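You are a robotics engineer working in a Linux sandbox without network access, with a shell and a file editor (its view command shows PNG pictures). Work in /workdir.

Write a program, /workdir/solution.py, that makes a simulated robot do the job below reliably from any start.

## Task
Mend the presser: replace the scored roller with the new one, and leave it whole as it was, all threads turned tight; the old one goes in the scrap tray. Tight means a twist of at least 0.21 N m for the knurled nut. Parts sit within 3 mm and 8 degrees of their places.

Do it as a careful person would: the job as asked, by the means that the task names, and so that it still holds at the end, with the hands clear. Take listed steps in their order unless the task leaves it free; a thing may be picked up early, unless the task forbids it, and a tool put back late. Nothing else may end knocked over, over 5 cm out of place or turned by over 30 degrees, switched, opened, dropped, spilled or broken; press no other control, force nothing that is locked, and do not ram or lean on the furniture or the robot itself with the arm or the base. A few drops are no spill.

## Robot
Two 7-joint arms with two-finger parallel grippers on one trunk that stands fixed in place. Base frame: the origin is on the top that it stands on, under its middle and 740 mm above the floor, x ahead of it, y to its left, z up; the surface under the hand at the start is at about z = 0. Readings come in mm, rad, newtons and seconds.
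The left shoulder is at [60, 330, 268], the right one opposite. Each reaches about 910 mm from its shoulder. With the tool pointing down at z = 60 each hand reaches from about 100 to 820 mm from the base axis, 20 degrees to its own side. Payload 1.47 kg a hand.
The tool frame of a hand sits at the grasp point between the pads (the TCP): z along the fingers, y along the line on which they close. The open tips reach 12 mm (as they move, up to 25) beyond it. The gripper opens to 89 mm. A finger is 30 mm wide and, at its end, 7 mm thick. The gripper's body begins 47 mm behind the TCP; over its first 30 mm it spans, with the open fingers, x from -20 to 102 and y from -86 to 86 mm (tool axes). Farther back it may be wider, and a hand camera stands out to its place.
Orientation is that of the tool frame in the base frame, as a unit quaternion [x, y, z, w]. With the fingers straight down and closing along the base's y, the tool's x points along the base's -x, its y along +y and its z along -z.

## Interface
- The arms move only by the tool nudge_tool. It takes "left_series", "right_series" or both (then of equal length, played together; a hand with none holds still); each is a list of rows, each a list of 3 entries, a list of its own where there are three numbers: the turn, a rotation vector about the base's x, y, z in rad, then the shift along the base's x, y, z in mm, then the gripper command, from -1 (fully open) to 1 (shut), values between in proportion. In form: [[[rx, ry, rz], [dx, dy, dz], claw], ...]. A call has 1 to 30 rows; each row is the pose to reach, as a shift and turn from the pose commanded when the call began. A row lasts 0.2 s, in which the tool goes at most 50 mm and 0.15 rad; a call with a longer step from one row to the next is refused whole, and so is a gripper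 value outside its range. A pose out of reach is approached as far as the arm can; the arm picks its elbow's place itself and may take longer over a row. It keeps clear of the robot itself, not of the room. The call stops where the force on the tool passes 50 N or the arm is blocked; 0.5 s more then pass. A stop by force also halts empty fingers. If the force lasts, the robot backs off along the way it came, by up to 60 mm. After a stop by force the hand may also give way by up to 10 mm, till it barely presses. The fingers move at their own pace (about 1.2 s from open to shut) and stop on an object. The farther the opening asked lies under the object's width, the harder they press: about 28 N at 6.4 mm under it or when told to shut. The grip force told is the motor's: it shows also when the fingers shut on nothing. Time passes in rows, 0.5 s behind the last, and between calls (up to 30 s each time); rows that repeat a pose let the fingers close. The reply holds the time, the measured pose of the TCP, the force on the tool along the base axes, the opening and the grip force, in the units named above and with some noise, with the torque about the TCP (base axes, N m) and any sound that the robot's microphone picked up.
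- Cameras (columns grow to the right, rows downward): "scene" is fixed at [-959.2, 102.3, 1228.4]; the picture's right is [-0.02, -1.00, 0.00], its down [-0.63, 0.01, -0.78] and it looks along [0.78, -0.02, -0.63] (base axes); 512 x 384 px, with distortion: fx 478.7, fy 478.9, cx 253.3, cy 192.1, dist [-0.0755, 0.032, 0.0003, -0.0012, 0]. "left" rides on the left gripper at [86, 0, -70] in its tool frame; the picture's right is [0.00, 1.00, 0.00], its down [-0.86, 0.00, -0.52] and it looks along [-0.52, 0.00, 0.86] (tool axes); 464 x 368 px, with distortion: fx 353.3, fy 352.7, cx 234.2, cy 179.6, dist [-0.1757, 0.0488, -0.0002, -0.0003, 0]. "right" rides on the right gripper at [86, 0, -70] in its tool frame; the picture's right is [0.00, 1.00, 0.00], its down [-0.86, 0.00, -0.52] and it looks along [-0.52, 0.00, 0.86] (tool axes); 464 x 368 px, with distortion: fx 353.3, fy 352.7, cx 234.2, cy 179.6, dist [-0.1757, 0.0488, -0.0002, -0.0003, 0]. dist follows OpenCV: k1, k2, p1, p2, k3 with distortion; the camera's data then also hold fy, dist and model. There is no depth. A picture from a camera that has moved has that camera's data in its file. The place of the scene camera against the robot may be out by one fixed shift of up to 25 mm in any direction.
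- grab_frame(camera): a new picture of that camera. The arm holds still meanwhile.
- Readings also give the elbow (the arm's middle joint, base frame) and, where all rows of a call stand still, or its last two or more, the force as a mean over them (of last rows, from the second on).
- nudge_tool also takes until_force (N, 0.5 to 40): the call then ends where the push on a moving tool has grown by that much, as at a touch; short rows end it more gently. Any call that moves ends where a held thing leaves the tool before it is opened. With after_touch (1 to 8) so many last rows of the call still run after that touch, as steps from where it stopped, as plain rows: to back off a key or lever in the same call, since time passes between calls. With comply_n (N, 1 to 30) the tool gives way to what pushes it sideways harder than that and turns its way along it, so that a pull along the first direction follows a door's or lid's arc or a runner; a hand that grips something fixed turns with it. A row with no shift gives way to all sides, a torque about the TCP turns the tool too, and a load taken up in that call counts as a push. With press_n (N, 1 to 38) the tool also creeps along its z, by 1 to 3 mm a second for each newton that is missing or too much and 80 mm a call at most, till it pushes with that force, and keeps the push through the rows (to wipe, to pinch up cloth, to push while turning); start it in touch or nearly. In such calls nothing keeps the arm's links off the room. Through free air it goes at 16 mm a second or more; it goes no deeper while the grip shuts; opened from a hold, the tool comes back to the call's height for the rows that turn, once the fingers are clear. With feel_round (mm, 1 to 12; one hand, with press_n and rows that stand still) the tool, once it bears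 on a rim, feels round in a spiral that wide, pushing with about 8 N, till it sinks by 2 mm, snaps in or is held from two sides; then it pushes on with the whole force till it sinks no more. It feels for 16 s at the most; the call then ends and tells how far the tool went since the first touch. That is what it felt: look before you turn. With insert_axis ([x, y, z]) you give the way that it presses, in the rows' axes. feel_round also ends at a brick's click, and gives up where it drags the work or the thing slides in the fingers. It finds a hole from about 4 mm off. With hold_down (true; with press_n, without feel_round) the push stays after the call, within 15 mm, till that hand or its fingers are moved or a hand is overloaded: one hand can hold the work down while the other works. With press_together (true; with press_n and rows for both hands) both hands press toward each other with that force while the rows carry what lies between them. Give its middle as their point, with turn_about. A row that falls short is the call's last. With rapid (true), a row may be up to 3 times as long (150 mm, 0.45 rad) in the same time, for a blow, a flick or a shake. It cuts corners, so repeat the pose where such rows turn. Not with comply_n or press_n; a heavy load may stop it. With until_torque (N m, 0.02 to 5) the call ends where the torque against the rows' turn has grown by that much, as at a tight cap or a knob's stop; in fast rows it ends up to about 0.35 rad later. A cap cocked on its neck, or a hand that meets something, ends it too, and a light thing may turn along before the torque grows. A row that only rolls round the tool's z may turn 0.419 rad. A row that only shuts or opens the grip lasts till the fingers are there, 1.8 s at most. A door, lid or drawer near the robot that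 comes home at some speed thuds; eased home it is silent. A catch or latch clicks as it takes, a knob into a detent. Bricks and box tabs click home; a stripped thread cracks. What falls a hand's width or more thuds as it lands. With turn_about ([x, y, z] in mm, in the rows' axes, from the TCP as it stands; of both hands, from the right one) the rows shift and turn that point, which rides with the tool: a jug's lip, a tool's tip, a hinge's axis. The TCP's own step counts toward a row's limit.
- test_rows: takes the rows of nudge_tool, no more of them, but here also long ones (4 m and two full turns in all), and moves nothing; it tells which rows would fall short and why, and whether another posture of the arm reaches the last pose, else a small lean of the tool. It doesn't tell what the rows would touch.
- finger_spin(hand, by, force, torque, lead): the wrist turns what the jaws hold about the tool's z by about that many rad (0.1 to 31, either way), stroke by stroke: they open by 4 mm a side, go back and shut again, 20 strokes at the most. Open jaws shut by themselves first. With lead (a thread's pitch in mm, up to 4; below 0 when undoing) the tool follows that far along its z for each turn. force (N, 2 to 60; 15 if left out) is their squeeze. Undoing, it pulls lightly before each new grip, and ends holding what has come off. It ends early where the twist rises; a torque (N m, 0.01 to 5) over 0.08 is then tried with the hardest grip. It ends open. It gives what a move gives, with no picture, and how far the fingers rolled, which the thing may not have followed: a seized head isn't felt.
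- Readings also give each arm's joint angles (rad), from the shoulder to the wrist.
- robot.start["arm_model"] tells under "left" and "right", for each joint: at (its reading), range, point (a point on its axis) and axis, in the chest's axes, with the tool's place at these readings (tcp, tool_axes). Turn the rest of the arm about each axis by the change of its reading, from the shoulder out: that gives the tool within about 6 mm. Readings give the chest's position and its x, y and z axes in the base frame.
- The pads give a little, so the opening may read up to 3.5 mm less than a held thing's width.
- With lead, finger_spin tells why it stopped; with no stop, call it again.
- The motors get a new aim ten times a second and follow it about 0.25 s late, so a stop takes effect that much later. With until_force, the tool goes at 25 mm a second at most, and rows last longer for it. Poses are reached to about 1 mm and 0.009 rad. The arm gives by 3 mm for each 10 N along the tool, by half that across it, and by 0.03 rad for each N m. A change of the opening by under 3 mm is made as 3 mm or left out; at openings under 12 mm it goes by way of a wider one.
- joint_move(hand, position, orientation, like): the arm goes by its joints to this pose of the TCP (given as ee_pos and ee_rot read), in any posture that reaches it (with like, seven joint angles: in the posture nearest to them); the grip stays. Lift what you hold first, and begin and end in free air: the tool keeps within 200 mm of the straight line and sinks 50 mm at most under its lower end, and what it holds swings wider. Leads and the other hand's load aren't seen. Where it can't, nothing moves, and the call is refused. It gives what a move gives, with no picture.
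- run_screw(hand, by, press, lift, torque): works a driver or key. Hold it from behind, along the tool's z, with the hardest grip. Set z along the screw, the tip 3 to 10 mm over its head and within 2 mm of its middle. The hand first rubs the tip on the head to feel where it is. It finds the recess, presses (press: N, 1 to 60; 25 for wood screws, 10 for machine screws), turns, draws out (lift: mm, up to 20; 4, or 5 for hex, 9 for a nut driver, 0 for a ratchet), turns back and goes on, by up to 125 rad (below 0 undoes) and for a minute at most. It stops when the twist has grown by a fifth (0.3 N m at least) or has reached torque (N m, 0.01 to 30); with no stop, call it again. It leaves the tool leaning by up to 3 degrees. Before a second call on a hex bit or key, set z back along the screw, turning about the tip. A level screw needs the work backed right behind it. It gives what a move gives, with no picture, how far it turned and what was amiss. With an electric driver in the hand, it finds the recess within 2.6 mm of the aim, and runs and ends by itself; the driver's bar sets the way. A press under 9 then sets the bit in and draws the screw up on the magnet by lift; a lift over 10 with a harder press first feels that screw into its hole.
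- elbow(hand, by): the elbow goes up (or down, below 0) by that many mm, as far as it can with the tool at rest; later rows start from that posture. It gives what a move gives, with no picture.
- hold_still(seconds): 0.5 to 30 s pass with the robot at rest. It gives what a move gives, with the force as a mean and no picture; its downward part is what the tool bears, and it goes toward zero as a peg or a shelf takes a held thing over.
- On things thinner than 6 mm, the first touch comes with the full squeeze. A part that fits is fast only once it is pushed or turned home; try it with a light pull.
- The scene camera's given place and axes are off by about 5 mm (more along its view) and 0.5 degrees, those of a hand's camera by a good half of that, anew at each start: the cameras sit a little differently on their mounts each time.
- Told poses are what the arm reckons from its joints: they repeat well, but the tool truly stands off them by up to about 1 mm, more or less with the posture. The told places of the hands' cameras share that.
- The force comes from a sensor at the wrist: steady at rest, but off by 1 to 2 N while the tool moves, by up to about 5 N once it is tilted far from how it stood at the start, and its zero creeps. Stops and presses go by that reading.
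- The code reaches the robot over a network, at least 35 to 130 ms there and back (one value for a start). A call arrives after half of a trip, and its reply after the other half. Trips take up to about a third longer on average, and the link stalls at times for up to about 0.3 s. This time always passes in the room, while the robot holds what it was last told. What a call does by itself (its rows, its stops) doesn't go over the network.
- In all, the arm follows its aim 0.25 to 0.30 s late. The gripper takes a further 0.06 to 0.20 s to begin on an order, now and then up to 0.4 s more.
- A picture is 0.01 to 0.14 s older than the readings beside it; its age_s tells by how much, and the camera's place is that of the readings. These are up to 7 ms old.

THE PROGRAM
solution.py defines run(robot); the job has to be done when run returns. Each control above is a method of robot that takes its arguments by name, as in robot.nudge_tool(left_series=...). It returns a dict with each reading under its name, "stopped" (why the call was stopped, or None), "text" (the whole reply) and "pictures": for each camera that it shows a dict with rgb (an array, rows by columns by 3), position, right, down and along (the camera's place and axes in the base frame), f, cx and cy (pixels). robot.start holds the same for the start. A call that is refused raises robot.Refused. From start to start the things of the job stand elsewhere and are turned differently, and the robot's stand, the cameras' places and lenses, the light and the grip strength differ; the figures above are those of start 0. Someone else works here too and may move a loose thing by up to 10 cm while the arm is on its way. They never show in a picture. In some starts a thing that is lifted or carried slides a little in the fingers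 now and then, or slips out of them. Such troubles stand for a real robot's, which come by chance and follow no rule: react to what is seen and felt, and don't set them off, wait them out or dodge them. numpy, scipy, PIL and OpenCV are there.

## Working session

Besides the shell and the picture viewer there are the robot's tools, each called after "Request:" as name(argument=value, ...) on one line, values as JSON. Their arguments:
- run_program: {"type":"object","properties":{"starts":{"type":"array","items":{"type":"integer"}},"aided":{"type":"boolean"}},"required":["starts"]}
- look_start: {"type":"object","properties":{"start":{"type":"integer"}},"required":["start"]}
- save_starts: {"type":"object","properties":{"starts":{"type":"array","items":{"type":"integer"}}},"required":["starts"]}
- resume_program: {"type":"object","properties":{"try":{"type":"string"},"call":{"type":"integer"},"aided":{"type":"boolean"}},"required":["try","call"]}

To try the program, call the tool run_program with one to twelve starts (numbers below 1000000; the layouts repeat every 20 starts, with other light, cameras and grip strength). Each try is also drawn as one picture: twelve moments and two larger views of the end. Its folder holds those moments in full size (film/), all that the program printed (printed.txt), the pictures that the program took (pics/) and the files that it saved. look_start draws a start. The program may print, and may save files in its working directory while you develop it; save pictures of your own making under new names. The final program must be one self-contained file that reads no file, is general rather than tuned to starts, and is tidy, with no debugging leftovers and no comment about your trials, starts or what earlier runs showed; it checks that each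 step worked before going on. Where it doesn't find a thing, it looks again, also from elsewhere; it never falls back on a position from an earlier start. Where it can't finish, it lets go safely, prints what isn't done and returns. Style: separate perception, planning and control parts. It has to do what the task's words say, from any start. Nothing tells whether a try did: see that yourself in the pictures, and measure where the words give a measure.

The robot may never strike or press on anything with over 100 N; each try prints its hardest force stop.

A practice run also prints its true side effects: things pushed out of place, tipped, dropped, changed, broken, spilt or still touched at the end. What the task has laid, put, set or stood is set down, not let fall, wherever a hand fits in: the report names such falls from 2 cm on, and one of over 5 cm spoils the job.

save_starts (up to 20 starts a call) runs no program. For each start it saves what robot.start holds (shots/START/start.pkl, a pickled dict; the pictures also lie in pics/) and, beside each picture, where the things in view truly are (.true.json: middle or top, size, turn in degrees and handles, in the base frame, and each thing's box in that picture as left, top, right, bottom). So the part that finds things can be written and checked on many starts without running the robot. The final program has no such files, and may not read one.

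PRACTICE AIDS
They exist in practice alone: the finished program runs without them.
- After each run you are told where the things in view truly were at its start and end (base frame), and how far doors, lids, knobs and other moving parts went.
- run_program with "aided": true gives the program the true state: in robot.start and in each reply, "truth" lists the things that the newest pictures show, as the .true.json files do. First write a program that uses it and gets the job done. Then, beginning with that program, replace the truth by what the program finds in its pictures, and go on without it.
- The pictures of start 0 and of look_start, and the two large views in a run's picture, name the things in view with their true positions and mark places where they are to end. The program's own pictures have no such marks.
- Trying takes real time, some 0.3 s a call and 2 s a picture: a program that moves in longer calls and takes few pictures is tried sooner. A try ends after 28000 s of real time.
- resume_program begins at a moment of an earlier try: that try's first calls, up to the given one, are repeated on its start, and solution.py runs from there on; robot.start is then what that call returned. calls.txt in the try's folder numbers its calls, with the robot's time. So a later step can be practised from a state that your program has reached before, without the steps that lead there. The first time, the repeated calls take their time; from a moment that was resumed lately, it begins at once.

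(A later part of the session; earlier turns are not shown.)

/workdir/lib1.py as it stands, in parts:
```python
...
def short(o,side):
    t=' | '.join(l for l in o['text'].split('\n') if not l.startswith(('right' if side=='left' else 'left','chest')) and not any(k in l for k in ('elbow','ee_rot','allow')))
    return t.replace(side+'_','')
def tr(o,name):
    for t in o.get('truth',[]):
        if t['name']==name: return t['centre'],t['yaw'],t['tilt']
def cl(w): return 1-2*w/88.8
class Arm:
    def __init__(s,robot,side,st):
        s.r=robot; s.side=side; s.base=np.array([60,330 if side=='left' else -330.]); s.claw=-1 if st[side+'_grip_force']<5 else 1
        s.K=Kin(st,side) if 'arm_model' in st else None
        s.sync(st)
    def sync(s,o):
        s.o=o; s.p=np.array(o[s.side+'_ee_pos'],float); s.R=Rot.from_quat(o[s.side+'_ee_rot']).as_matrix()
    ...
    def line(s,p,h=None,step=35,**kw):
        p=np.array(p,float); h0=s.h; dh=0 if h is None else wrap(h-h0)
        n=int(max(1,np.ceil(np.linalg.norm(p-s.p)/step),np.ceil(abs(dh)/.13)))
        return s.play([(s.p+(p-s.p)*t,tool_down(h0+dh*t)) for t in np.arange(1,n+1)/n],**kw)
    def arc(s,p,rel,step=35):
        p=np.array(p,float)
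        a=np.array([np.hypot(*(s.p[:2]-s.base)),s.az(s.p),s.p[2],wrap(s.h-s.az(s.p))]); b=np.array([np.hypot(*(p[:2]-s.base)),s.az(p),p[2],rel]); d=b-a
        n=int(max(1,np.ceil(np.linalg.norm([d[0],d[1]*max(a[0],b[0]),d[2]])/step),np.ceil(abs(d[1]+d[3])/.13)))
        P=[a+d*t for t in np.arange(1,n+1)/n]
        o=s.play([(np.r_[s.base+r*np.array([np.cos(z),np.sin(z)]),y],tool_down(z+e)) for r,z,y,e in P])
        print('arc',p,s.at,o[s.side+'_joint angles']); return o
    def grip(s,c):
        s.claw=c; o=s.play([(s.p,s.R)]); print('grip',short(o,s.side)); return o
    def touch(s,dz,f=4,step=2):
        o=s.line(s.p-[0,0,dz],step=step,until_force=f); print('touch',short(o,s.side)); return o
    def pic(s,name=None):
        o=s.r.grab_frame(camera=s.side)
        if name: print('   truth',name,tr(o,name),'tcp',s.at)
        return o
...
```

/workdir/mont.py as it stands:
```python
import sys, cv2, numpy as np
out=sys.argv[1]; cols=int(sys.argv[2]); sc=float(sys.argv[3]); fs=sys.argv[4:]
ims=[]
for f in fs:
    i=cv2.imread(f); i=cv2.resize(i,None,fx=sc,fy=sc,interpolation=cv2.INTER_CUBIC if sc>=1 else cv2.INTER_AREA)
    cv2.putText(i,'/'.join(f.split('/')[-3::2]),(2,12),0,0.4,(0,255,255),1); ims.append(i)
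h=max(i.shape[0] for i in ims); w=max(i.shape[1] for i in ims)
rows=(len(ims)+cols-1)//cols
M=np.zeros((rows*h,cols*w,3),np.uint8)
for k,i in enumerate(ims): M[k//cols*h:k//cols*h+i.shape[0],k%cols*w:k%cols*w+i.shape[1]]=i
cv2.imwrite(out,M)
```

```bash
cd /workdir; cat runs/007*/printed.txt | cut -c1-330
```

```text
reset clock: 3.7 | ee_pos: [219.9, 419.5, 449.9] | wrist_force: [0.1, 0.1, 0.2] | ft_torque: [-0.02, 0.01, 0.0] | grip_width: 88.8 | grip_force: 0.1 | joint angles: [-0.496, -0.848, -0.009, 2.051, -0.003, 1.937, 0.014]
reset clock: 7.3 | ee_pos: [329.5, -60.1, 400.3] | wrist_force: [0.1, 0.0, 0.0] | ft_torque: [0.0, 0.02, 0.0] | grip_width: 88.8 | grip_force: 0.0 | joint angles: [0.747, -0.297, 0.03, 1.848, 0.009, 1.59, -0.005]
arc [259.  81. 215.] [259.   81.1 215. ] [0.887, -0.028, 0.23, 2.112, 0.009, 1.058, -0.009]
[ 0.1 -0.1  0.3] [-0.1 -0.1 -0.3]
[ 0.1 -0.3  0.2] [-0.1  0.2 -0.5]
[ 0.7  0.5 -0.4] [ 0.3 -0.2 -0.2]
[-0.6 -0.3  0. ] [ 0.8  0.1 -0.3]
[-1.2 -0.1 -0.6] [-0.3 -0.1  0.2]
[-0.4 -0.3 -0.2] [0.4 0.2 0.3]
[ 0.2  0.5 -0.1] [ 0.1 -0.4  0.4]
[ 0.7 -0.3  0.2] [-0.6 -0.   0.2]
[ 4.5  0.5 -3.7] [-0.1 -0.1  0.1]
[-4.6 -2.3  1.1] [ 0.1  0.2 -0.4]
[-5.  -1.  -0.8] [ 0.4 -0.3 -0.6]
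[2.7 1.1 1.8] [-0.5 -0.3 -0.1]
[-3.3 -0.6  3.9] [-0.1  0.5  0.1]
[ 7.5 -6.3  7.6] [-0.1 -0.2 -0.3]
arc [259.  81. 215.] [258.5  81.1 215.1] [0.817, -0.035, 0.302, 2.117, 0.01, 1.052, 2.398]
arc [259.  81. 215.] [258.7  81.4 214.9] [0.819, -0.03, 0.302, 2.114, 0.005, 1.056, 1.194]
arc [259.  81. 215.] [259.1  81.7 214.8] [0.819, -0.026, 0.3, 2.11, 0.009, 1.059, -0.01]
arc [259.  81. 215.] [259.   80.6 214.1] [0.82, -0.031, 0.297, 2.117, 0.007, 1.054, -1.206]
arc [259.  81. 215.] [259.2  81.2 214.9] [0.826, -0.03, 0.293, 2.112, 0.007, 1.058, -2.405]
arc [259.  81. 215.] [259.6  81.  214.4] [0.768, -0.028, 0.347, 2.112, 0.014, 1.058, -0.01]
grip clock: 43.3 | ee_pos: [259.7, 81.0, 215.4] | wrist_force: [0.0, 0.1, -0.3] | mean force: [-0.03, 0.14, -0.23] | ft_torque: [-0.02, -0.01, 0.01] | grip_width: 49.9 | grip_force: 0.0 | joint angles: [0.768, -0.028, 0.346, 2.108, 0.016, 1.061, -0.012]
clock: 113.2 | ee_pos: [259.3, 81.1, 166.4] | wrist_force: [0.1, 0.0, -0.4] | mean force: [0.13, -0.01, -0.34] | ft_torque: [0.01, 0.01, 0.01] | grip_width: 48.3 | grip_force: 0.1 | joint angles: [0.569, 0.028, 0.557, 2.203, -0.031, 0.904, -2.578] | fingers rolled: -15.184 | strokes: 6
   truth knurled nut ([259.0, 81.0, 147.0], 14.0, 0) tcp [259.3  81.1 166.4]
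clock: 177.1 | ee_pos: [259.4, 80.8, 169.4] | wrist_force: [-0.1, 0.0, -0.1] | mean force: [-0.08, -0.08, -0.06] | ft_torque: [0.01, -0.01, 0.01] | grip_width: 48.3 | grip_force: 0.0 | joint angles: [0.541, 0.017, 0.576, 2.206, -0.003, 0.904, -2.604] | fingers rolled: -12.566 | strokes: 5
   truth knurled nut ([259.0, 81.0, 150.0], 14.0, 0) tcp [259.4  80.8 169.4]
clock: 242.5 | ee_pos: [258.6, 80.6, 172.2] | wrist_force: [0.0, -0.1, -0.2] | mean force: [-0.01, -0.03, -0.41] | ft_torque: [0.02, 0.0, 0.01] | grip_width: 48.3 | grip_force: 0.0 | joint angles: [0.539, 0.019, 0.581, 2.194, -0.009, 0.925, -2.604] | fingers rolled: -12.566 | strokes: 5
   truth knurled nut ([259.0, 81.0, 153.0], 13.0, 0) tcp [258.6  80.6 172.2]
clock: 260.9 | ee_pos: [259.2, 81.1, 177.1] | wrist_force: [-0.1, -0.2, -1.5] | ft_torque: [0.05, -0.02, 0.01] | grip_width: 32.0 | grip_force: 28.0 | joint angles: [0.538, 0.012, 0.585, 2.183, -0.009, 0.939, -2.601] | fingers rolled: -3.142 | strokes: 2 | stopped: it has come off its thread and is still held
   truth knurled nut ([258.0, 81.0, 158.0], -167.0, 1) tcp [259.2  81.1 177.1]
   truth knurled nut ([258.0, 81.0, 194.0], -167.0, 0) tcp [259.1  81.1 212.3]
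reset clock: 266.3 | ee_pos: [259.1, 81.2, 212.2] | wrist_force: [0.0, -0.2, -1.3] | ft_torque: [0.04, 0.0, 0.01] | grip_width: 32.0 | grip_force: 27.2 | joint angles: [1.023, -0.024, 0.098, 2.114, 0.002, 1.052, -0.002]
   truth knurled nut ([259.0, 82.0, 193.0], 44.0, 0) tcp [259.1  81.2 212.2]
arc [170.  20. 212.] [169.7  19.7 211.7] [1.152, -0.332, 0.105, 2.423, 0.042, 1.049, -0.035]
   truth knurled nut ([169.0, 20.0, 19.0], 52.0, 0) tcp [169.4  20.3  37.5]
  !! clock: 271.9 | ee_pos: [169.9, 20.1, 28.0] | wrist_force: [-0.2, -0.1, 0.1] | ft_torque: [0.02, -0.02, 0.01] | grip_width: 32.0 | grip_force: 28.0 | joint angles: [1.115, 0.094, 0.145, 2.623, -0.033, 0.428, 0.026] | stopped in row 7 (right hand): the force on the tool changed by as much as was asked; the commanded pose now 
touch clock: 271.9 | ee_pos: [169.9, 20.1, 28.0] | wrist_force: [-0.2, -0.1, 0.1] | ft_torque: [0.02, -0.02, 0.01] | grip_width: 32.0 | grip_force: 28.0 | joint angles: [1.115, 0.094, 0.145, 2.623, -0.033, 0.428, 0.026] | stopped in row 7 (right hand): the force on the tool changed by as much as was asked; the commanded pose now
   truth knurled nut ([170.0, 20.0, 9.0], 52.0, 0) tcp [169.9  20.1  28. ]
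grip clock: 273.5 | ee_pos: [169.9, 20.1, 28.0] | wrist_force: [-0.2, 0.0, -0.2] | mean force: [-0.18, -0.02, -0.14] | ft_torque: [0.02, -0.03, 0.01] | grip_width: 55.2 | grip_force: 0.1 | joint angles: [1.115, 0.094, 0.145, 2.623, -0.033, 0.428, 0.026]
   truth knurled nut ([170.0, 20.0, 9.0], 52.0, 0) tcp [169.9  20.1  28. ]
   truth knurled nut ([170.0, 20.0, 9.0], 52.0, 0) tcp [169.8  19.7  80.4]
   truth knurled nut ([170.0, 20.0, 9.0], 52.0, 0) tcp [170.   19.2 199.5]
arc [259.  81. 200.] [260.1  80.7 199.4] [1.005, -0.01, 0.115, 2.138, -0.003, 1.016, 0.0]
grip clock: 278.6 | ee_pos: [258.8, 80.7, 199.4] | wrist_force: [-0.2, 0.0, -0.3] | mean force: [-0.25, -0.02, -0.3] | ft_torque: [0.02, -0.04, 0.01] | grip_width: 60.0 | grip_force: 0.1 | joint angles: [1.005, -0.014, 0.115, 2.142, -0.003, 1.014, 0.003]
   truth retaining washer ([259.0, 81.0, 131.0], -135.0, 0) tcp [258.8  80.7 199.4]
   truth retaining washer ([259.0, 81.0, 131.0], -135.0, 0) tcp [259.6  81.1 175.3]
   truth retaining washer ([259.0, 81.0, 131.0], -135.0, 0) tcp [259.1  80.8 148.7]
grip clock: 282.9 | ee_pos: [259.1, 80.8, 149.0] | wrist_force: [-0.3, -0.1, -0.2] | mean force: [-0.19, -0.07, -0.32] | ft_torque: [0.01, -0.04, 0.01] | grip_width: 43.2 | grip_force: 27.5 | joint angles: [1.0, 0.058, 0.122, 2.215, -0.016, 0.869, 0.012]
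   truth retaining washer ([259.0, 81.0, 131.0], -135.0, 0) tcp [259.1  80.8 149. ]
   truth retaining washer ([259.0, 80.0, 177.0], -135.0, 0) tcp [258.9  80.7 195.2]
arc [130. -70. 195.] [130.  -70.9 195.1] [1.168, -0.705, 0.127, 2.735, 0.093, 1.11, -0.082]
   truth retaining washer ([130.0, -71.0, 18.0], -124.0, 0) tcp [130.1 -70.3  36. ]
  !! clock: 291.6 | ee_pos: [129.9, -69.9, 24.4] | wrist_force: [0.1, 0.1, 0.0] | ft_torque: [0.0, 0.02, 0.01] | grip_width: 43.2 | grip_force: 27.1 | joint angles: [1.131, -0.175, 0.206, 2.96, 0.101, 0.351, -0.066] | stopped in row 8 (right hand): the force on the tool changed by as much as was asked; the commanded pose now lie
touch clock: 291.6 | ee_pos: [129.9, -69.9, 24.4] | wrist_force: [0.1, 0.1, 0.0] | ft_torque: [0.0, 0.02, 0.01] | grip_width: 43.2 | grip_force: 27.1 | joint angles: [1.131, -0.175, 0.206, 2.96, 0.101, 0.351, -0.066] | stopped in row 8 (right hand): the force on the tool changed by as much as was asked; the commanded pose now li
   truth retaining washer ([130.0, -70.0, 6.0], -124.0, 0) tcp [129.9 -69.9  24.4]
grip clock: 292.9 | ee_pos: [129.9, -70.0, 24.4] | wrist_force: [0.0, 0.1, -0.3] | mean force: [0.02, 0.05, -0.2] | ft_torque: [0.0, 0.0, 0.01] | grip_width: 62.4 | grip_force: 0.1 | joint angles: [1.131, -0.175, 0.206, 2.96, 0.101, 0.351, -0.066]
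   truth retaining washer ([130.0, -71.0, 4.0], -123.0, 0) tcp [129.9 -70.   24.4]
   truth retaining washer ([130.0, -71.0, 4.0], -123.0, 0) tcp [129.9 -70.7  79.9]
   truth retaining washer ([130.0, -71.0, 4.0], -123.0, 0) tcp [129.9 -70.3 199.6]
arc [ 230. -330.  450.] [ 229.9 -330.6  449.4] [0.487, -0.915, -0.171, 2.058, -0.152, 1.99, 0.319]
arc [259.  81. 215.] [258.2  80.6 214.9] [0.166, -0.646, 0.637, 2.539, 0.403, 1.178, -0.356]
   truth scored roller ([259.0, 81.0, 91.0], -135.0, 0) tcp [258.2  80.6 214.9]
   truth scored roller ([259.0, 81.0, 91.0], -135.0, 0) tcp [258.6  80.6 169.6]
   truth scored roller ([259.0, 81.0, 91.0], -135.0, 0) tcp [259.   80.7 109.5]
grip clock: 308.2 | ee_pos: [258.7, 80.7, 109.3] | wrist_force: [0.2, -0.1, 0.4] | mean force: [0.22, 0.04, 0.28] | ft_torque: [-0.01, 0.04, 0.01] | grip_width: 52.5 | grip_force: 27.4 | joint angles: [0.147, -0.431, 0.785, 2.723, 0.438, 0.782, -0.333]
   truth scored roller ([259.0, 81.0, 91.0], -135.0, 0) tcp [258.7  80.7 109.3]
   truth scored roller ([259.0, 80.0, 206.0], -135.0, 0) tcp [258.5  81.1 225. ]
arc [363. 221. 225.] [362.7 221.7 225.2] [-0.161, -0.567, 0.438, 2.52, 0.258, 1.155, -0.234]
   truth scored roller ([363.0, 221.0, 206.0], -103.0, 0) tcp [362.7 221.7 225.2]
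  !! clock: 317.8 | ee_pos: [363.0, 220.9, 57.8] | wrist_force: [0.7, -0.4, 0.0] | ft_torque: [0.01, 0.04, 0.02] | grip_width: 52.5 | grip_force: 26.8 | joint angles: [-0.199, -0.166, 0.576, 2.77, 0.194, 0.515, -0.143] | stopped in row 9 (left hand): the force on the tool changed by as much as was asked; the commanded pose now l
touch clock: 317.8 | ee_pos: [363.0, 220.9, 57.8] | wrist_force: [0.7, -0.4, 0.0] | ft_torque: [0.01, 0.04, 0.02] | grip_width: 52.5 | grip_force: 26.8 | joint angles: [-0.199, -0.166, 0.576, 2.77, 0.194, 0.515, -0.143] | stopped in row 9 (left hand): the force on the tool changed by as much as was asked; the commanded pose now 
   truth scored roller ([363.0, 221.0, 39.0], -103.0, 0) tcp [363.  220.9  57.8]
grip clock: 319.3 | ee_pos: [363.1, 220.9, 57.8] | wrist_force: [0.3, -0.2, 0.1] | mean force: [0.35, -0.29, 0.1] | ft_torque: [0.02, 0.02, 0.01] | grip_width: 88.8 | grip_force: 0.0 | joint angles: [-0.199, -0.166, 0.576, 2.77, 0.194, 0.515, -0.143]
   truth scored roller ([363.0, 221.0, 39.0], -103.0, 0) tcp [362.1 220.5 224.5]
arc [220. 420. 450.] [219.3 420.3 450.3] [-0.531, -0.848, 0.005, 2.051, 0.007, 1.937, -0.012]
arc [259.  81. 215.] [258.5  81.4 215.4] [0.991, -0.026, 0.129, 2.108, 0.002, 1.061, -0.002]
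```

```bash
cd /workdir; fs=($(ls runs/007_start0/pics/*.png | grep -v 000_)); echo ${#fs[@]}; python3 mont.py pics/m.png 4 0.85 ${fs[@]:0:20};  python3 mont.py pics/m2.png 4 0.85 ${fs[@]:20:20}
```

```text
38
```

View /workdir/pics/m.png

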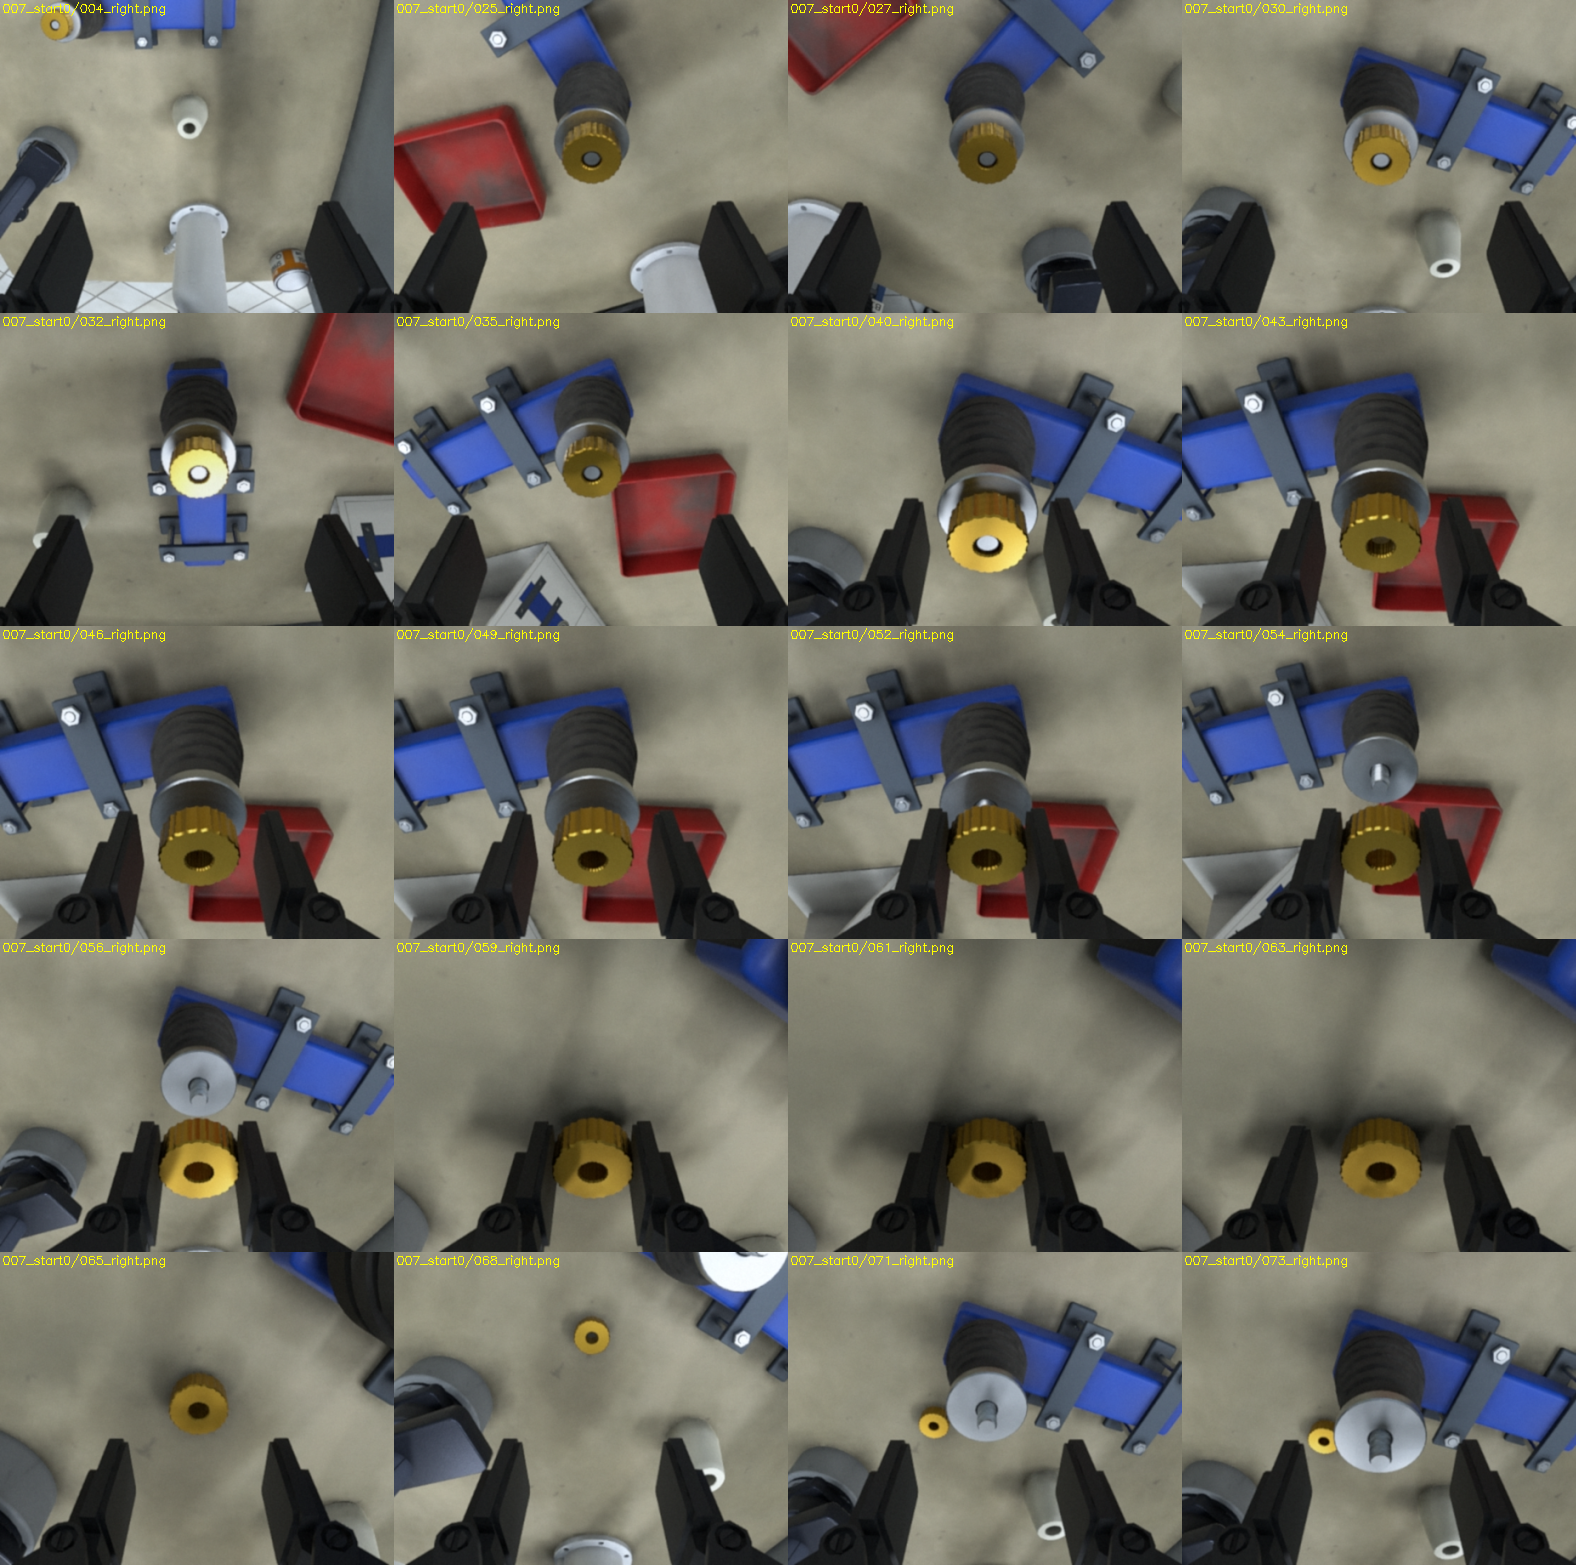

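View /workdir/pics/m2.png

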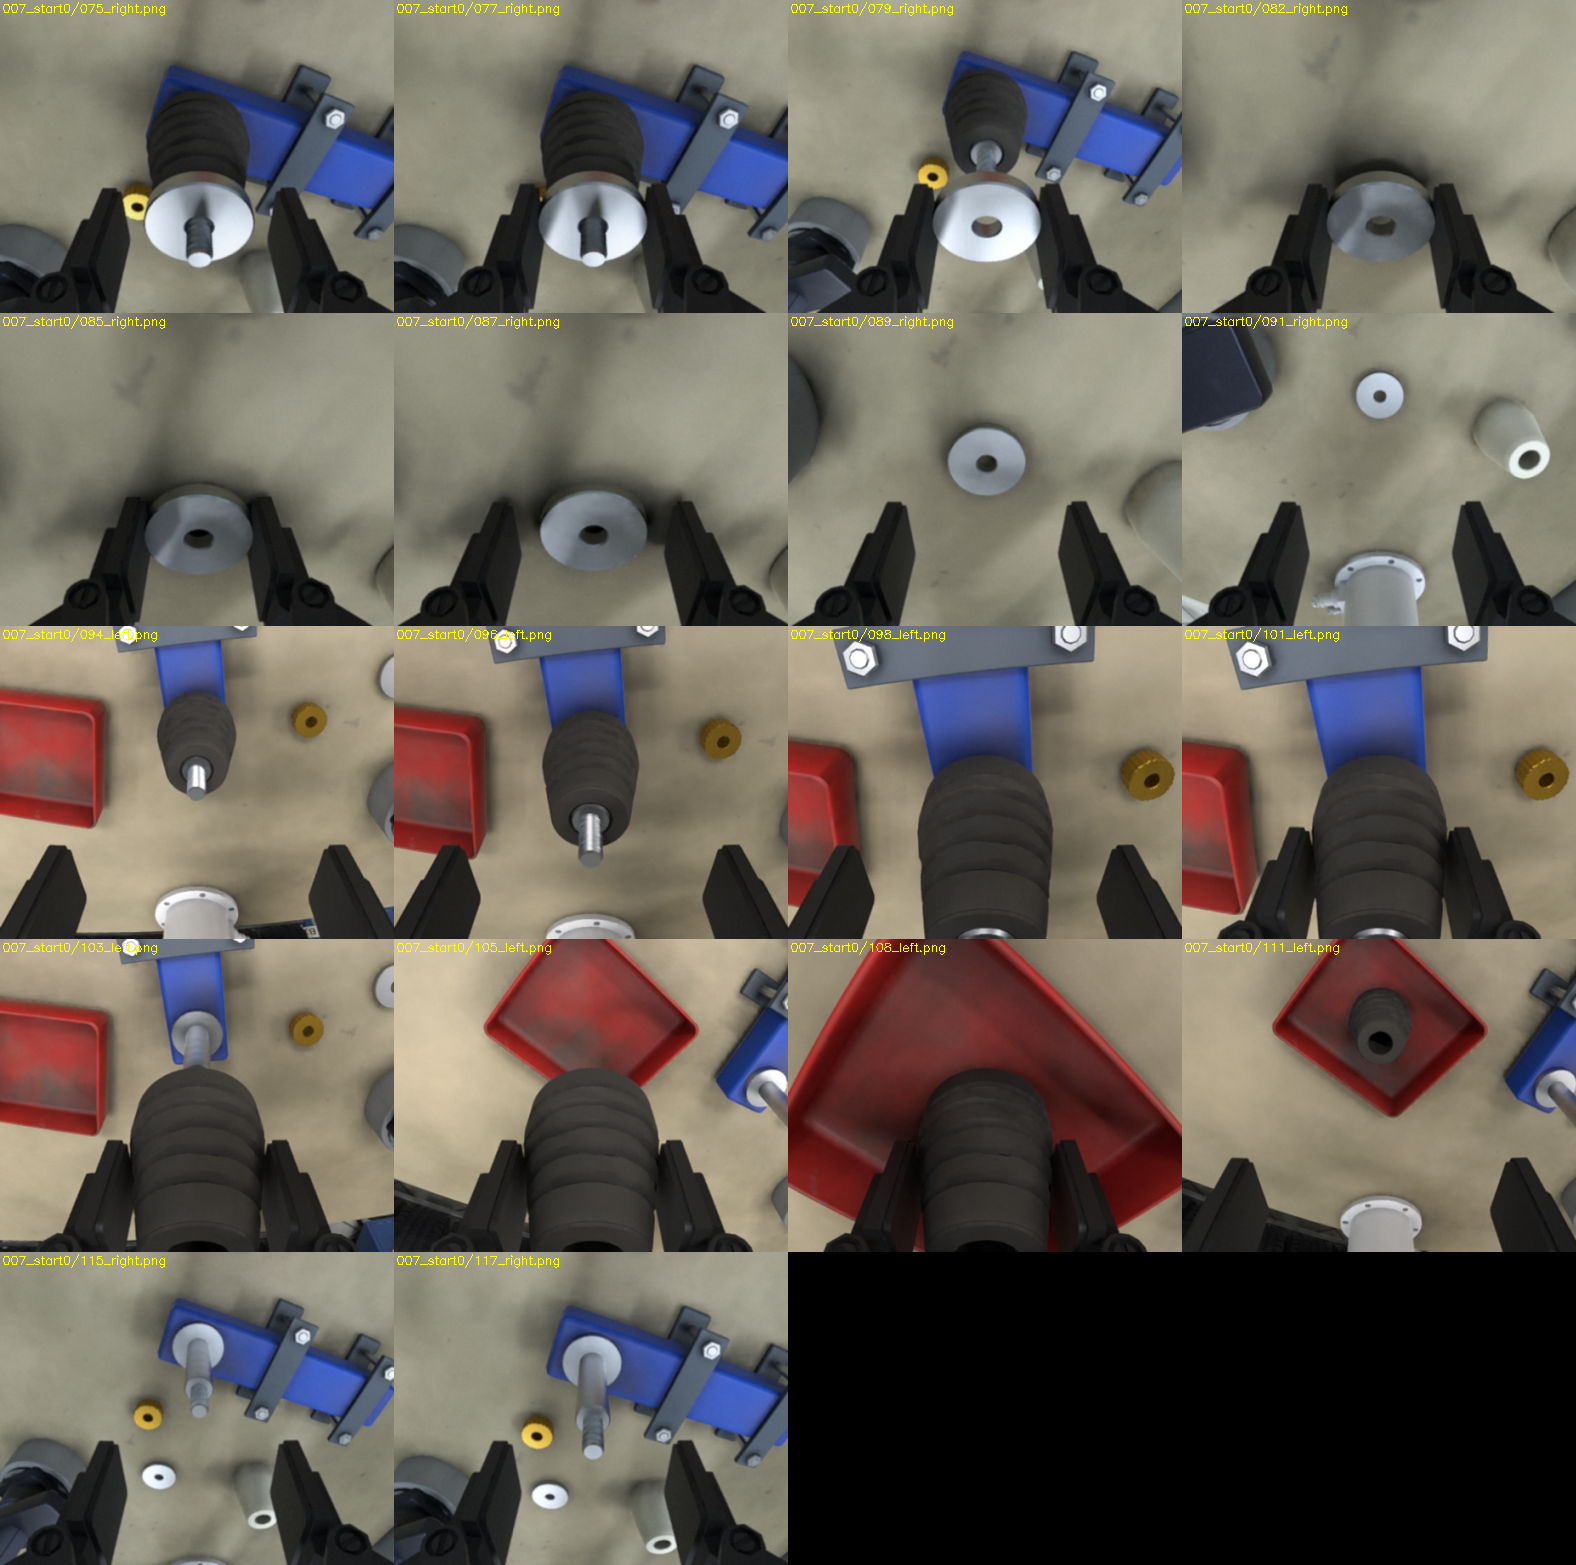

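```bash
cd /workdir; sed -i "s/s.K=Kin(st,side) if 'arm_model' in st else None/s.K=Kin(st,side) if 'arm_model' in st else None; print('model',s.K is not None)/" lib1.py
cat kin.py lib1.py > solution.py; cat >> solution.py <<'E'
def run(robot):
    st=robot.start
    R=Arm(robot,'right',st)
    N='knurled nut'; W='retaining washer'; S='roller'
    R.arc([239,-132,225],0); R.grip(-1); R.pic(S)
    R.line([239,-132,120]); R.pic(S)
    R.line([239,-132,54],step=15); R.pic(S)
    R.grip(1); R.pic(S)
    R.line([239,-132,225],step=20); R.pic(S)
    R.arc([259,81,215],0); R.pic(S)
    for off in (5,3.5,2,1,0):
        print('OFFSET',off)
        R.line([259+off,81,212],step=10); R.touch(103,f=5,step=4); R.pic(S)
    R.grip(-1); R.line([259,81,215],step=20); R.pic(S)
    R.arc([130,-70.5,215],0); R.grip(cl(62)); R.line([130,-70.5,60]); R.line([130,-70.5,26],step=10); R.grip(1); R.pic(W)
    R.line([130,-70.5,200]); R.arc([259,81,200],0); R.pic(W)
    for off in (3,2,1,0):
        print('OFFSET',off)
        R.line([259+off,81,180],step=10); R.touch(30,f=3,step=2); R.pic(W)
    R.grip(cl(62)); R.line([259,81,215],step=20); R.pic(W)
    R.arc([170,20,215],0); R.grip(cl(55)); R.line([170,20,60]); R.line([170,20,28],step=10); R.grip(1); R.pic(N)
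    R.line([170,20,200]); R.arc([259,81,200],0); R.pic(N)
    for off in (3,2,1,0):
        print('OFFSET',off)
        R.line([259+off,81,184],step=10); R.touch(16,f=3,step=1); R.pic(N)
E
```

```text
(no output)
```

Request:
resume_program(try="runs/007_start0", call=103, aided=true)

```text
start 0: the program ran to its end; ended at 426 s after 78 calls; force stops 0; side effects: br nut is still touched; picture: runs/008_start0/film.png
truly, at the start (base frame, mm): roller middle [239.0, -132.0, 35.0], turned 88.0 degrees; retaining washer middle [259.0, 81.0, 131.0], turned -135.0 degrees; knurled nut middle [259.0, 81.0, 144.0], turned -135.0 degrees; scored roller middle [259.0, 81.0, 91.0], turned -135.0 degrees; scrap top [363.0, 221.0, 4.0], turned -151.0 degrees; scrap tray middle [363.0, 221.0, 20.0], turned -151.0 degrees; leaflet middle [688.0, 175.0, 133.0], turned -137.0 degrees
truly, at the end (base frame, mm): roller middle [259.0, 80.0, 91.0], turned 110.0 degrees; retaining washer middle [259.0, 81.0, 131.0], turned -132.0 degrees; knurled nut middle [259.0, 82.0, 159.0], turned 43.0 degrees; scored roller middle [363.0, 221.0, 39.0], turned -103.0 degrees; scrap top [363.0, 221.0, 4.0], turned -151.0 degrees; scrap tray middle [363.0, 221.0, 20.0], turned -151.0 degrees; leaflet middle [688.0, 175.0, 133.0], turned -137.0 degrees
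 | wrist_force: [0.2, 0.0, 0.0] | ft_torque: [0.02, 0.03, 0.01] | grip_width: 32.0 | grip_force: 27.8 | joint angles: [0.796, 0.016, 0.321, 2.173, -0.005, 0.951, 0.002] | stopped in row 9 (right hand): the force on the tool changed by as much as was asked; the commanded pose now lies on the row's line, as far along as the tool got
touch clock: 419.3 | ee_pos: [261.2, 81.0, 178.6] | wrist_force: [0.2, 0.0, 0.0] | ft_torque: [0.02, 0.03, 0.01] | grip_width: 32.0 | grip_force: 27.8 | joint angles: [0.796, 0.016, 0.321, 2.173, -0.005, 0.951, 0.002] | stopped in row 9 (right hand): the force on the tool changed by as much as was asked; the commanded pose now lies on the row's line, as far along as the tool got
   truth knurled nut ([261.0, 82.0, 160.0], 43.0, 0) tcp [261.2  81.  178.6]
OFFSET 1
  !! clock: 422.8 | ee_pos: [259.3, 80.5, 177.2] | wrist_force: [-0.4, -0.2, -0.3] | ft_torque: [0.05, 0.04, 0.01] | grip_width: 32.0 | grip_force: 28.2 | joint angles: [0.796, 0.014, 0.323, 2.18, -0.003, 0.948, 0.003] | stopped in row 10 (right hand): the force on the tool changed by as much as was asked; the commanded pose now lies on the row's line, as far along as the tool got
touch clock: 422.8 | ee_pos: [259.3, 80.5, 177.2] | wrist_force: [-0.4, -0.2, -0.3] | ft_torque: [0.05, 0.04, 0.01] | grip_width: 32.0 | grip_force: 28.2 | joint angles: [0.796, 0.014, 0.323, 2.18, -0.003, 0.948, 0.003] | stopped in row 10 (right hand): the force on the tool changed by as much as was asked; the commanded pose now lies on the row's line, as far along as the tool got
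   truth knurled nut ([259.0, 81.0, 158.0], 43.0, 0) tcp [259.3  80.5 177.2]
OFFSET 0
  !! clock: 426.0 | ee_pos: [259.3, 81.2, 177.5] | wrist_force: [0.1, -0.1, -0.9] | ft_torque: [0.02, 0.02, 0.01] | grip_width: 32.0 | grip_force: 28.4 | joint angles: [0.794, 0.014, 0.325, 2.176, -0.005, 0.949, 0.005] | stopped in row 9 (right hand): the force on the tool changed by as much as was asked; the commanded pose now lies on the row's line, as far along as the tool got
touch clock: 426.0 | ee_pos: [259.3, 81.2, 177.5] | wrist_force: [0.1, -0.1, -0.9] | ft_torque: [0.02, 0.02, 0.01] | grip_width: 32.0 | grip_force: 28.4 | joint angles: [0.794, 0.014, 0.325, 2.176, -0.005, 0.949, 0.005] | stopped in row 9 (right hand): the force on the tool changed by as much as was asked; the commanded pose now lies on the row's line, as far along as the tool got
   truth knurled nut ([259.0, 82.0, 159.0], 43.0, 0) tcp [259.3  81.2 177.5]
```

```bash
cd /workdir; cat runs/008*/printed.txt | grep -v '!!' | sed 's/| joint angles[^|]*//; s/the force on the tool changed.*//' | cut -c1-250; tail -1 runs/008*/calls.txt
```

```text
model True
arc [ 239. -132.  225.] [ 239.2 -132.1  225.4] [0.876, -0.735, -0.031, 2.667, -0.028, 1.206, 0.024]
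grip clock: 333.3 | ee_pos: [239.2, -132.1, 225.4] | wrist_force: [-0.2, 0.4, -0.4] | mean force: [-0.12, 0.29, -0.39] | ft_torque: [-0.04, -0.03, 0.01] | grip_width: 88.3 | grip_force: 0.2 
   truth roller ([239.0, -132.0, 35.0], 88.0, 0) tcp [ 239.2 -132.1  225.4]
   truth roller ([239.0, -132.0, 35.0], 88.0, 0) tcp [ 239.1 -132.3  119.9]
   truth roller ([239.0, -132.0, 35.0], 88.0, 0) tcp [ 239.2 -131.9   54.1]
grip clock: 338.6 | ee_pos: [239.1, -132.1, 53.7] | wrist_force: [-0.2, 0.0, 0.0] | mean force: [-0.08, 0.19, -0.17] | ft_torque: [-0.04, -0.02, 0.0] | grip_width: 52.0 | grip_force: 27.2 
   truth roller ([239.0, -132.0, 35.0], 88.0, 0) tcp [ 239.1 -132.1   53.7]
   truth roller ([239.0, -132.0, 206.0], 88.0, 0) tcp [ 238.9 -132.5  225.2]
arc [259.  81. 215.] [259.7  81.5 215.3] [0.993, -0.024, 0.127, 2.107, 0.002, 1.063, -0.005]
   truth roller ([259.0, 81.0, 194.0], 108.0, 0) tcp [259.7  81.5 215.3]
OFFSET 5
touch clock: 346.8 | ee_pos: [264.0, 81.3, 182.4] | wrist_force: [-0.9, 0.1, -0.1] | ft_torque: [0.01, 0.07, 0.01] | grip_width: 50.9 | grip_force: 24.8 | stopped in row 9 (right hand): 
   truth roller ([264.0, 81.0, 162.0], 108.0, 0) tcp [264.   81.3 182.4]
OFFSET 3.5
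touch clock: 350.6 | ee_pos: [262.9, 81.4, 182.6] | wrist_force: [0.2, 0.5, -0.1] | ft_torque: [0.01, 0.01, 0.01] | grip_width: 50.9 | grip_force: 24.6 | stopped in row 10 (right hand): 
   truth roller ([263.0, 81.0, 162.0], 108.0, 2) tcp [262.9  81.4 182.6]
OFFSET 2
touch clock: 354.6 | ee_pos: [260.5, 81.2, 180.1] | wrist_force: [-0.5, 0.1, -1.7] | ft_torque: [-0.02, -0.01, 0.01] | grip_width: 50.9 | grip_force: 24.9 | stopped in row 10 (right hand): 
   truth roller ([260.0, 81.0, 159.0], 108.0, 1) tcp [260.5  81.2 180.1]
OFFSET 1
touch clock: 362.8 | ee_pos: [259.6, 80.6, 111.9] | wrist_force: [-1.8, 0.3, 0.3] | ft_torque: [-0.05, -0.05, 0.01] | grip_width: 50.9 | grip_force: 23.8 | stopped in row 6 (right hand): 
   truth roller ([259.0, 81.0, 91.0], 108.0, 0) tcp [259.6  80.6 111.9]
OFFSET 0
touch clock: 372.1 | ee_pos: [259.3, 80.4, 118.8] | wrist_force: [-0.8, -0.3, -0.4] | ft_torque: [0.02, -0.08, 0.01] | grip_width: 48.0 | grip_force: 27.9 | stopped in row 6 (right hand): 
   truth roller ([259.0, 80.0, 91.0], 109.0, 1) tcp [259.3  80.4 118.8]
grip clock: 373.8 | ee_pos: [259.6, 80.4, 118.9] | wrist_force: [0.0, 0.0, -0.4] | mean force: [-0.19, -0.06, -0.39] | ft_torque: [0.02, 0.0, 0.02] | grip_width: 88.3 | grip_force: 0.0 
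   truth roller ([259.0, 80.0, 91.0], 110.0, 0) tcp [259.5  81.2 215.3]
arc [130.  -70.5 215. ] [130.7 -70.7 214.6] [1.075, -0.731, 0.195, 2.686, 0.147, 1.182, -0.141]
grip clock: 378.9 | ee_pos: [130.9, -70.6, 214.7] | wrist_force: [0.0, 0.1, -0.6] | mean force: [0.08, 0.13, -0.61] | ft_torque: [0.0, 0.0, 0.01] | grip_width: 61.6 | grip_force: 0.0 
grip clock: 383.9 | ee_pos: [130.0, -70.2, 25.8] | wrist_force: [0.2, 0.2, -0.5] | mean force: [0.16, 0.02, -0.31] | ft_torque: [0.02, 0.01, 0.01] | grip_width: 42.9 | grip_force: 27.2 
   truth retaining washer ([129.0, -70.0, 4.0], -123.0, 0) tcp [130.  -70.2  25.8]
arc [259.  81. 200.] [260.2  81.2 200. ] [0.873, -0.012, 0.243, 2.138, 0.009, 1.012, -0.009]
   truth retaining washer ([260.0, 81.0, 178.0], -134.0, 0) tcp [260.2  81.2 200. ]
OFFSET 3
touch clock: 390.4 | ee_pos: [262.6, 81.0, 176.6] | wrist_force: [0.0, 0.0, 0.0] | ft_torque: [0.04, 0.0, 0.01] | grip_width: 42.9 | grip_force: 26.8 | stopped in row 4 (right hand): 
   truth retaining washer ([262.0, 81.0, 155.0], -134.0, 0) tcp [262.6  81.  176.6]
OFFSET 2
touch clock: 392.7 | ee_pos: [260.4, 81.4, 175.6] | wrist_force: [-0.7, -0.1, -0.8] | ft_torque: [0.04, 0.02, 0.01] | grip_width: 42.9 | grip_force: 27.0 | stopped in row 4 (right hand): 
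   truth retaining washer ([260.0, 81.0, 154.0], -133.0, 2) tcp [260.4  81.4 175.6]
OFFSET 1
touch clock: 395.2 | ee_pos: [260.0, 80.8, 174.8] | wrist_force: [-0.7, -0.1, -1.5] | ft_torque: [0.02, 0.07, 0.01] | grip_width: 42.9 | grip_force: 26.8 | stopped in row 5 (right hand): 
   truth retaining washer ([260.0, 81.0, 153.0], -133.0, 3) tcp [260.   80.8 174.8]
OFFSET 0
touch clock: 399.9 | ee_pos: [259.5, 81.0, 152.7] | wrist_force: [0.1, 0.2, -0.3] | ft_torque: [0.06, 0.0, 0.01] | grip_width: 42.9 | grip_force: 27.2 | stopped in row 15 (right hand): 
   truth retaining washer ([259.0, 81.0, 131.0], -133.0, 2) tcp [259.5  81.  152.7]
grip clock: 401.2 | ee_pos: [259.5, 81.0, 152.7] | wrist_force: [0.0, -0.2, -0.3] | mean force: [0.05, -0.15, -0.36] | ft_torque: [0.06, 0.0, 0.01] | grip_width: 62.1 | grip_force: 0.0 
   truth retaining washer ([259.0, 81.0, 131.0], -132.0, 0) tcp [258.8  81.2 214.8]
arc [170.  20. 215.] [170.3  19.6 214.8] [0.941, -0.349, 0.3, 2.416, 0.117, 1.063, -0.099]
grip clock: 405.2 | ee_pos: [170.4, 19.8, 214.7] | wrist_force: [0.2, -0.2, -0.5] | mean force: [0.25, -0.23, -0.51] | ft_torque: [0.05, 0.03, 0.01] | grip_width: 55.2 | grip_force: 0.0 
grip clock: 409.6 | ee_pos: [170.2, 19.8, 28.1] | wrist_force: [0.0, -0.3, -0.1] | mean force: [0.01, -0.28, -0.15] | ft_torque: [0.05, 0.01, 0.01] | grip_width: 32.0 | grip_force: 28.1 
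   truth knurled nut ([170.0, 20.0, 9.0], 52.0, 0) tcp [170.2  19.8  28.1]
arc [259.  81. 200.] [259.8  80.6 200. ] [0.799, -0.009, 0.319, 2.133, 0.0, 1.023, 0.002]
   truth knurled nut ([260.0, 81.0, 181.0], 43.0, 0) tcp [259.8  80.6 200. ]
OFFSET 3
touch clock: 416.1 | ee_pos: [262.0, 81.1, 178.7] | wrist_force: [0.1, -0.2, 0.1] | ft_torque: [0.03, 0.03, 0.01] | grip_width: 32.0 | grip_force: 27.6 | stopped in row 8 (right hand): 
   truth knurled nut ([262.0, 82.0, 160.0], 43.0, 0) tcp [262.   81.1 178.7]
OFFSET 2
touch clock: 419.3 | ee_pos: [261.2, 81.0, 178.6] | wrist_force: [0.2, 0.0, 0.0] | ft_torque: [0.02, 0.03, 0.01] | grip_width: 32.0 | grip_force: 27.8 | stopped in row 9 (right hand): 
   truth knurled nut ([261.0, 82.0, 160.0], 43.0, 0) tcp [261.2  81.  178.6]
OFFSET 1
touch clock: 422.8 | ee_pos: [259.3, 80.5, 177.2] | wrist_force: [-0.4, -0.2, -0.3] | ft_torque: [0.05, 0.04, 0.01] | grip_width: 32.0 | grip_force: 28.2 | stopped in row 10 (right hand): 
   truth knurled nut ([259.0, 81.0, 158.0], 43.0, 0) tcp [259.3  80.5 177.2]
OFFSET 0
touch clock: 426.0 | ee_pos: [259.3, 81.2, 177.5] | wrist_force: [0.1, -0.1, -0.9] | ft_torque: [0.02, 0.02, 0.01] | grip_width: 32.0 | grip_force: 28.4 | stopped in row 9 (right hand): 
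   truth knurled nut ([259.0, 82.0, 159.0], 43.0, 0) tcp [259.3  81.2 177.5]
181 426.1 s grab_frame
```

```bash
cd /workdir; cat kin.py lib1.py > solution.py; cat >> solution.py <<'E'
def run(robot):
    st=robot.start
    R=Arm(robot,'right',st)
    N='knurled nut'; W='retaining washer'; S='roller'
    o=R.line(R.p,press_n=4); print(short(o,'right'))
    for i in range(7):
        o=robot.finger_spin(hand='right',by=31,force=20,lead=1.5,torque=0.3); print(short(o,'right')); R.sync(o); R.pic(N)
        if 'stopped' in o['text']: print({k:v for k,v in o.items() if not k.startswith(('left','right','chest','truth','text'))}); break
    R.claw=cl(48)
    R.grip(1); R.pic(N)
    h=R.h
    for i in range(8):
        o=R.line(R.p,h-0.015*(i+1)); print(i,o['right_ft_torque'],o['right_ee_rot'],tr(o,N))
        if abs(o['right_ft_torque'][2])>0.3: break
    R.pic(N)
    R.grip(cl(55)); R.line(R.p+[0,0,60]); R.pic(N)
E
```

```text
(no output)
```

Request:
resume_program(try="runs/008_start0", call=181, aided=true)

```text
start 0: the program ran to its end; ended at 610 s after 14 calls; force stops 0; side effects: none; picture: runs/009_start0/film.png
truly, at the start (base frame, mm): roller middle [239.0, -132.0, 35.0], turned 88.0 degrees; retaining washer middle [259.0, 81.0, 131.0], turned -135.0 degrees; knurled nut middle [259.0, 81.0, 144.0], turned -135.0 degrees; scored roller middle [259.0, 81.0, 91.0], turned -135.0 degrees; scrap top [363.0, 221.0, 4.0], turned -151.0 degrees; scrap tray middle [363.0, 221.0, 20.0], turned -151.0 degrees; leaflet middle [688.0, 175.0, 133.0], turned -137.0 degrees
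truly, at the end (base frame, mm): roller middle [259.0, 81.0, 91.0], turned 108.0 degrees; retaining washer middle [259.0, 80.0, 131.0], turned -132.0 degrees; knurled nut middle [259.0, 81.0, 144.0], turned -111.0 degrees; scored roller middle [363.0, 221.0, 39.0], turned -103.0 degrees; scrap top [363.0, 221.0, 4.0], turned -151.0 degrees; scrap tray middle [363.0, 221.0, 20.0], turned -151.0 degrees
model True
clock: 427.5 | ee_pos: [259.7, 81.1, 175.8] | wrist_force: [-0.7, -1.4, 1.4] | ft_torque: [0.02, 0.04, 0.01] | grip_width: 32.0 | grip_force: 28.0 | joint angles: [0.827, 0.019, 0.291, 2.176, -0.005, 0.948, 0.003]
clock: 493.3 | ee_pos: [259.3, 81.1, 168.0] | wrist_force: [0.1, -0.2, -0.3] | mean force: [0.13, -0.14, -0.27] | ft_torque: [0.04, 0.01, 0.01] | grip_width: 48.0 | grip_force: 0.0 | joint angles: [0.653, 0.024, 0.471, 2.199, -0.017, 0.911, 2.641] | fingers rolled: 18.326 | strokes: 7
   truth knurled nut ([259.0, 81.0, 149.0], 72.0, 0) tcp [259.3  81.1 168. ]
clock: 557.1 | ee_pos: [259.1, 80.5, 164.9] | wrist_force: [-0.1, 0.0, -0.3] | mean force: [-0.14, -0.06, -0.33] | ft_torque: [0.03, -0.01, 0.01] | grip_width: 48.0 | grip_force: 0.0 | joint angles: [0.613, 0.033, 0.513, 2.199, -0.026, 0.909, 2.658] | fingers rolled: 15.708 | strokes: 6
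   truth knurled nut ([259.0, 81.0, 145.0], -108.0, 0) tcp [259.1  80.5 164.9]
clock: 604.8 | ee_pos: [258.9, 80.9, 163.6] | wrist_force: [-0.1, -0.3, -0.2] | mean force: [-0.07, -0.28, -0.33] | ft_torque: [0.06, -0.02, 0.01] | grip_width: 48.0 | grip_force: 0.0 | joint angles: [0.56, 0.044, 0.569, 2.192, -0.04, 0.916, -0.056] | fingers rolled: 6.562 | strokes: 5 | stopped: the twist at the wrist rose to the torque asked for
   truth knurled nut ([259.0, 81.0, 144.0], -111.0, 0) tcp [258.9  80.9 163.6]
{'stopped': 'the twist at the wrist rose to the torque asked for', 'clock': 604.8, 'fingers rolled': 6.562, 'strokes': 5, 'pictures': {}}
grip clock: 606.3 | ee_pos: [259.0, 80.9, 163.5] | wrist_force: [0.4, -0.7, 0.1] | mean force: [-0.04, -0.32, -0.25] | ft_torque: [0.2, 0.41, 0.12] | grip_width: 30.4 | grip_force: 28.1 | joint angles: [0.559, 0.044, 0.569, 2.192, -0.04, 0.916, -0.058]
   truth knurled nut ([259.0, 81.0, 144.0], -111.0, 0) tcp [259.   80.9 163.5]
0 [-0.07, 0.0, 0.37] [0.825, 0.566, 0.001, 0.002] ([259.0, 81.0, 144.0], -111.0, 0)
   truth knurled nut ([259.0, 81.0, 144.0], -111.0, 0) tcp [259.   80.8 163.5]
grip clock: 608.5 | ee_pos: [259.0, 80.8, 163.5] | wrist_force: [0.0, -0.2, -0.4] | mean force: [0.04, -0.31, -0.29] | ft_torque: [0.05, 0.02, 0.01] | grip_width: 54.7 | grip_force: 0.0 | joint angles: [0.559, 0.04, 0.567, 2.197, -0.033, 0.909, -0.045]
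   truth knurled nut ([259.0, 81.0, 144.0], -111.0, 0) tcp [259.2  80.6 223. ]
```

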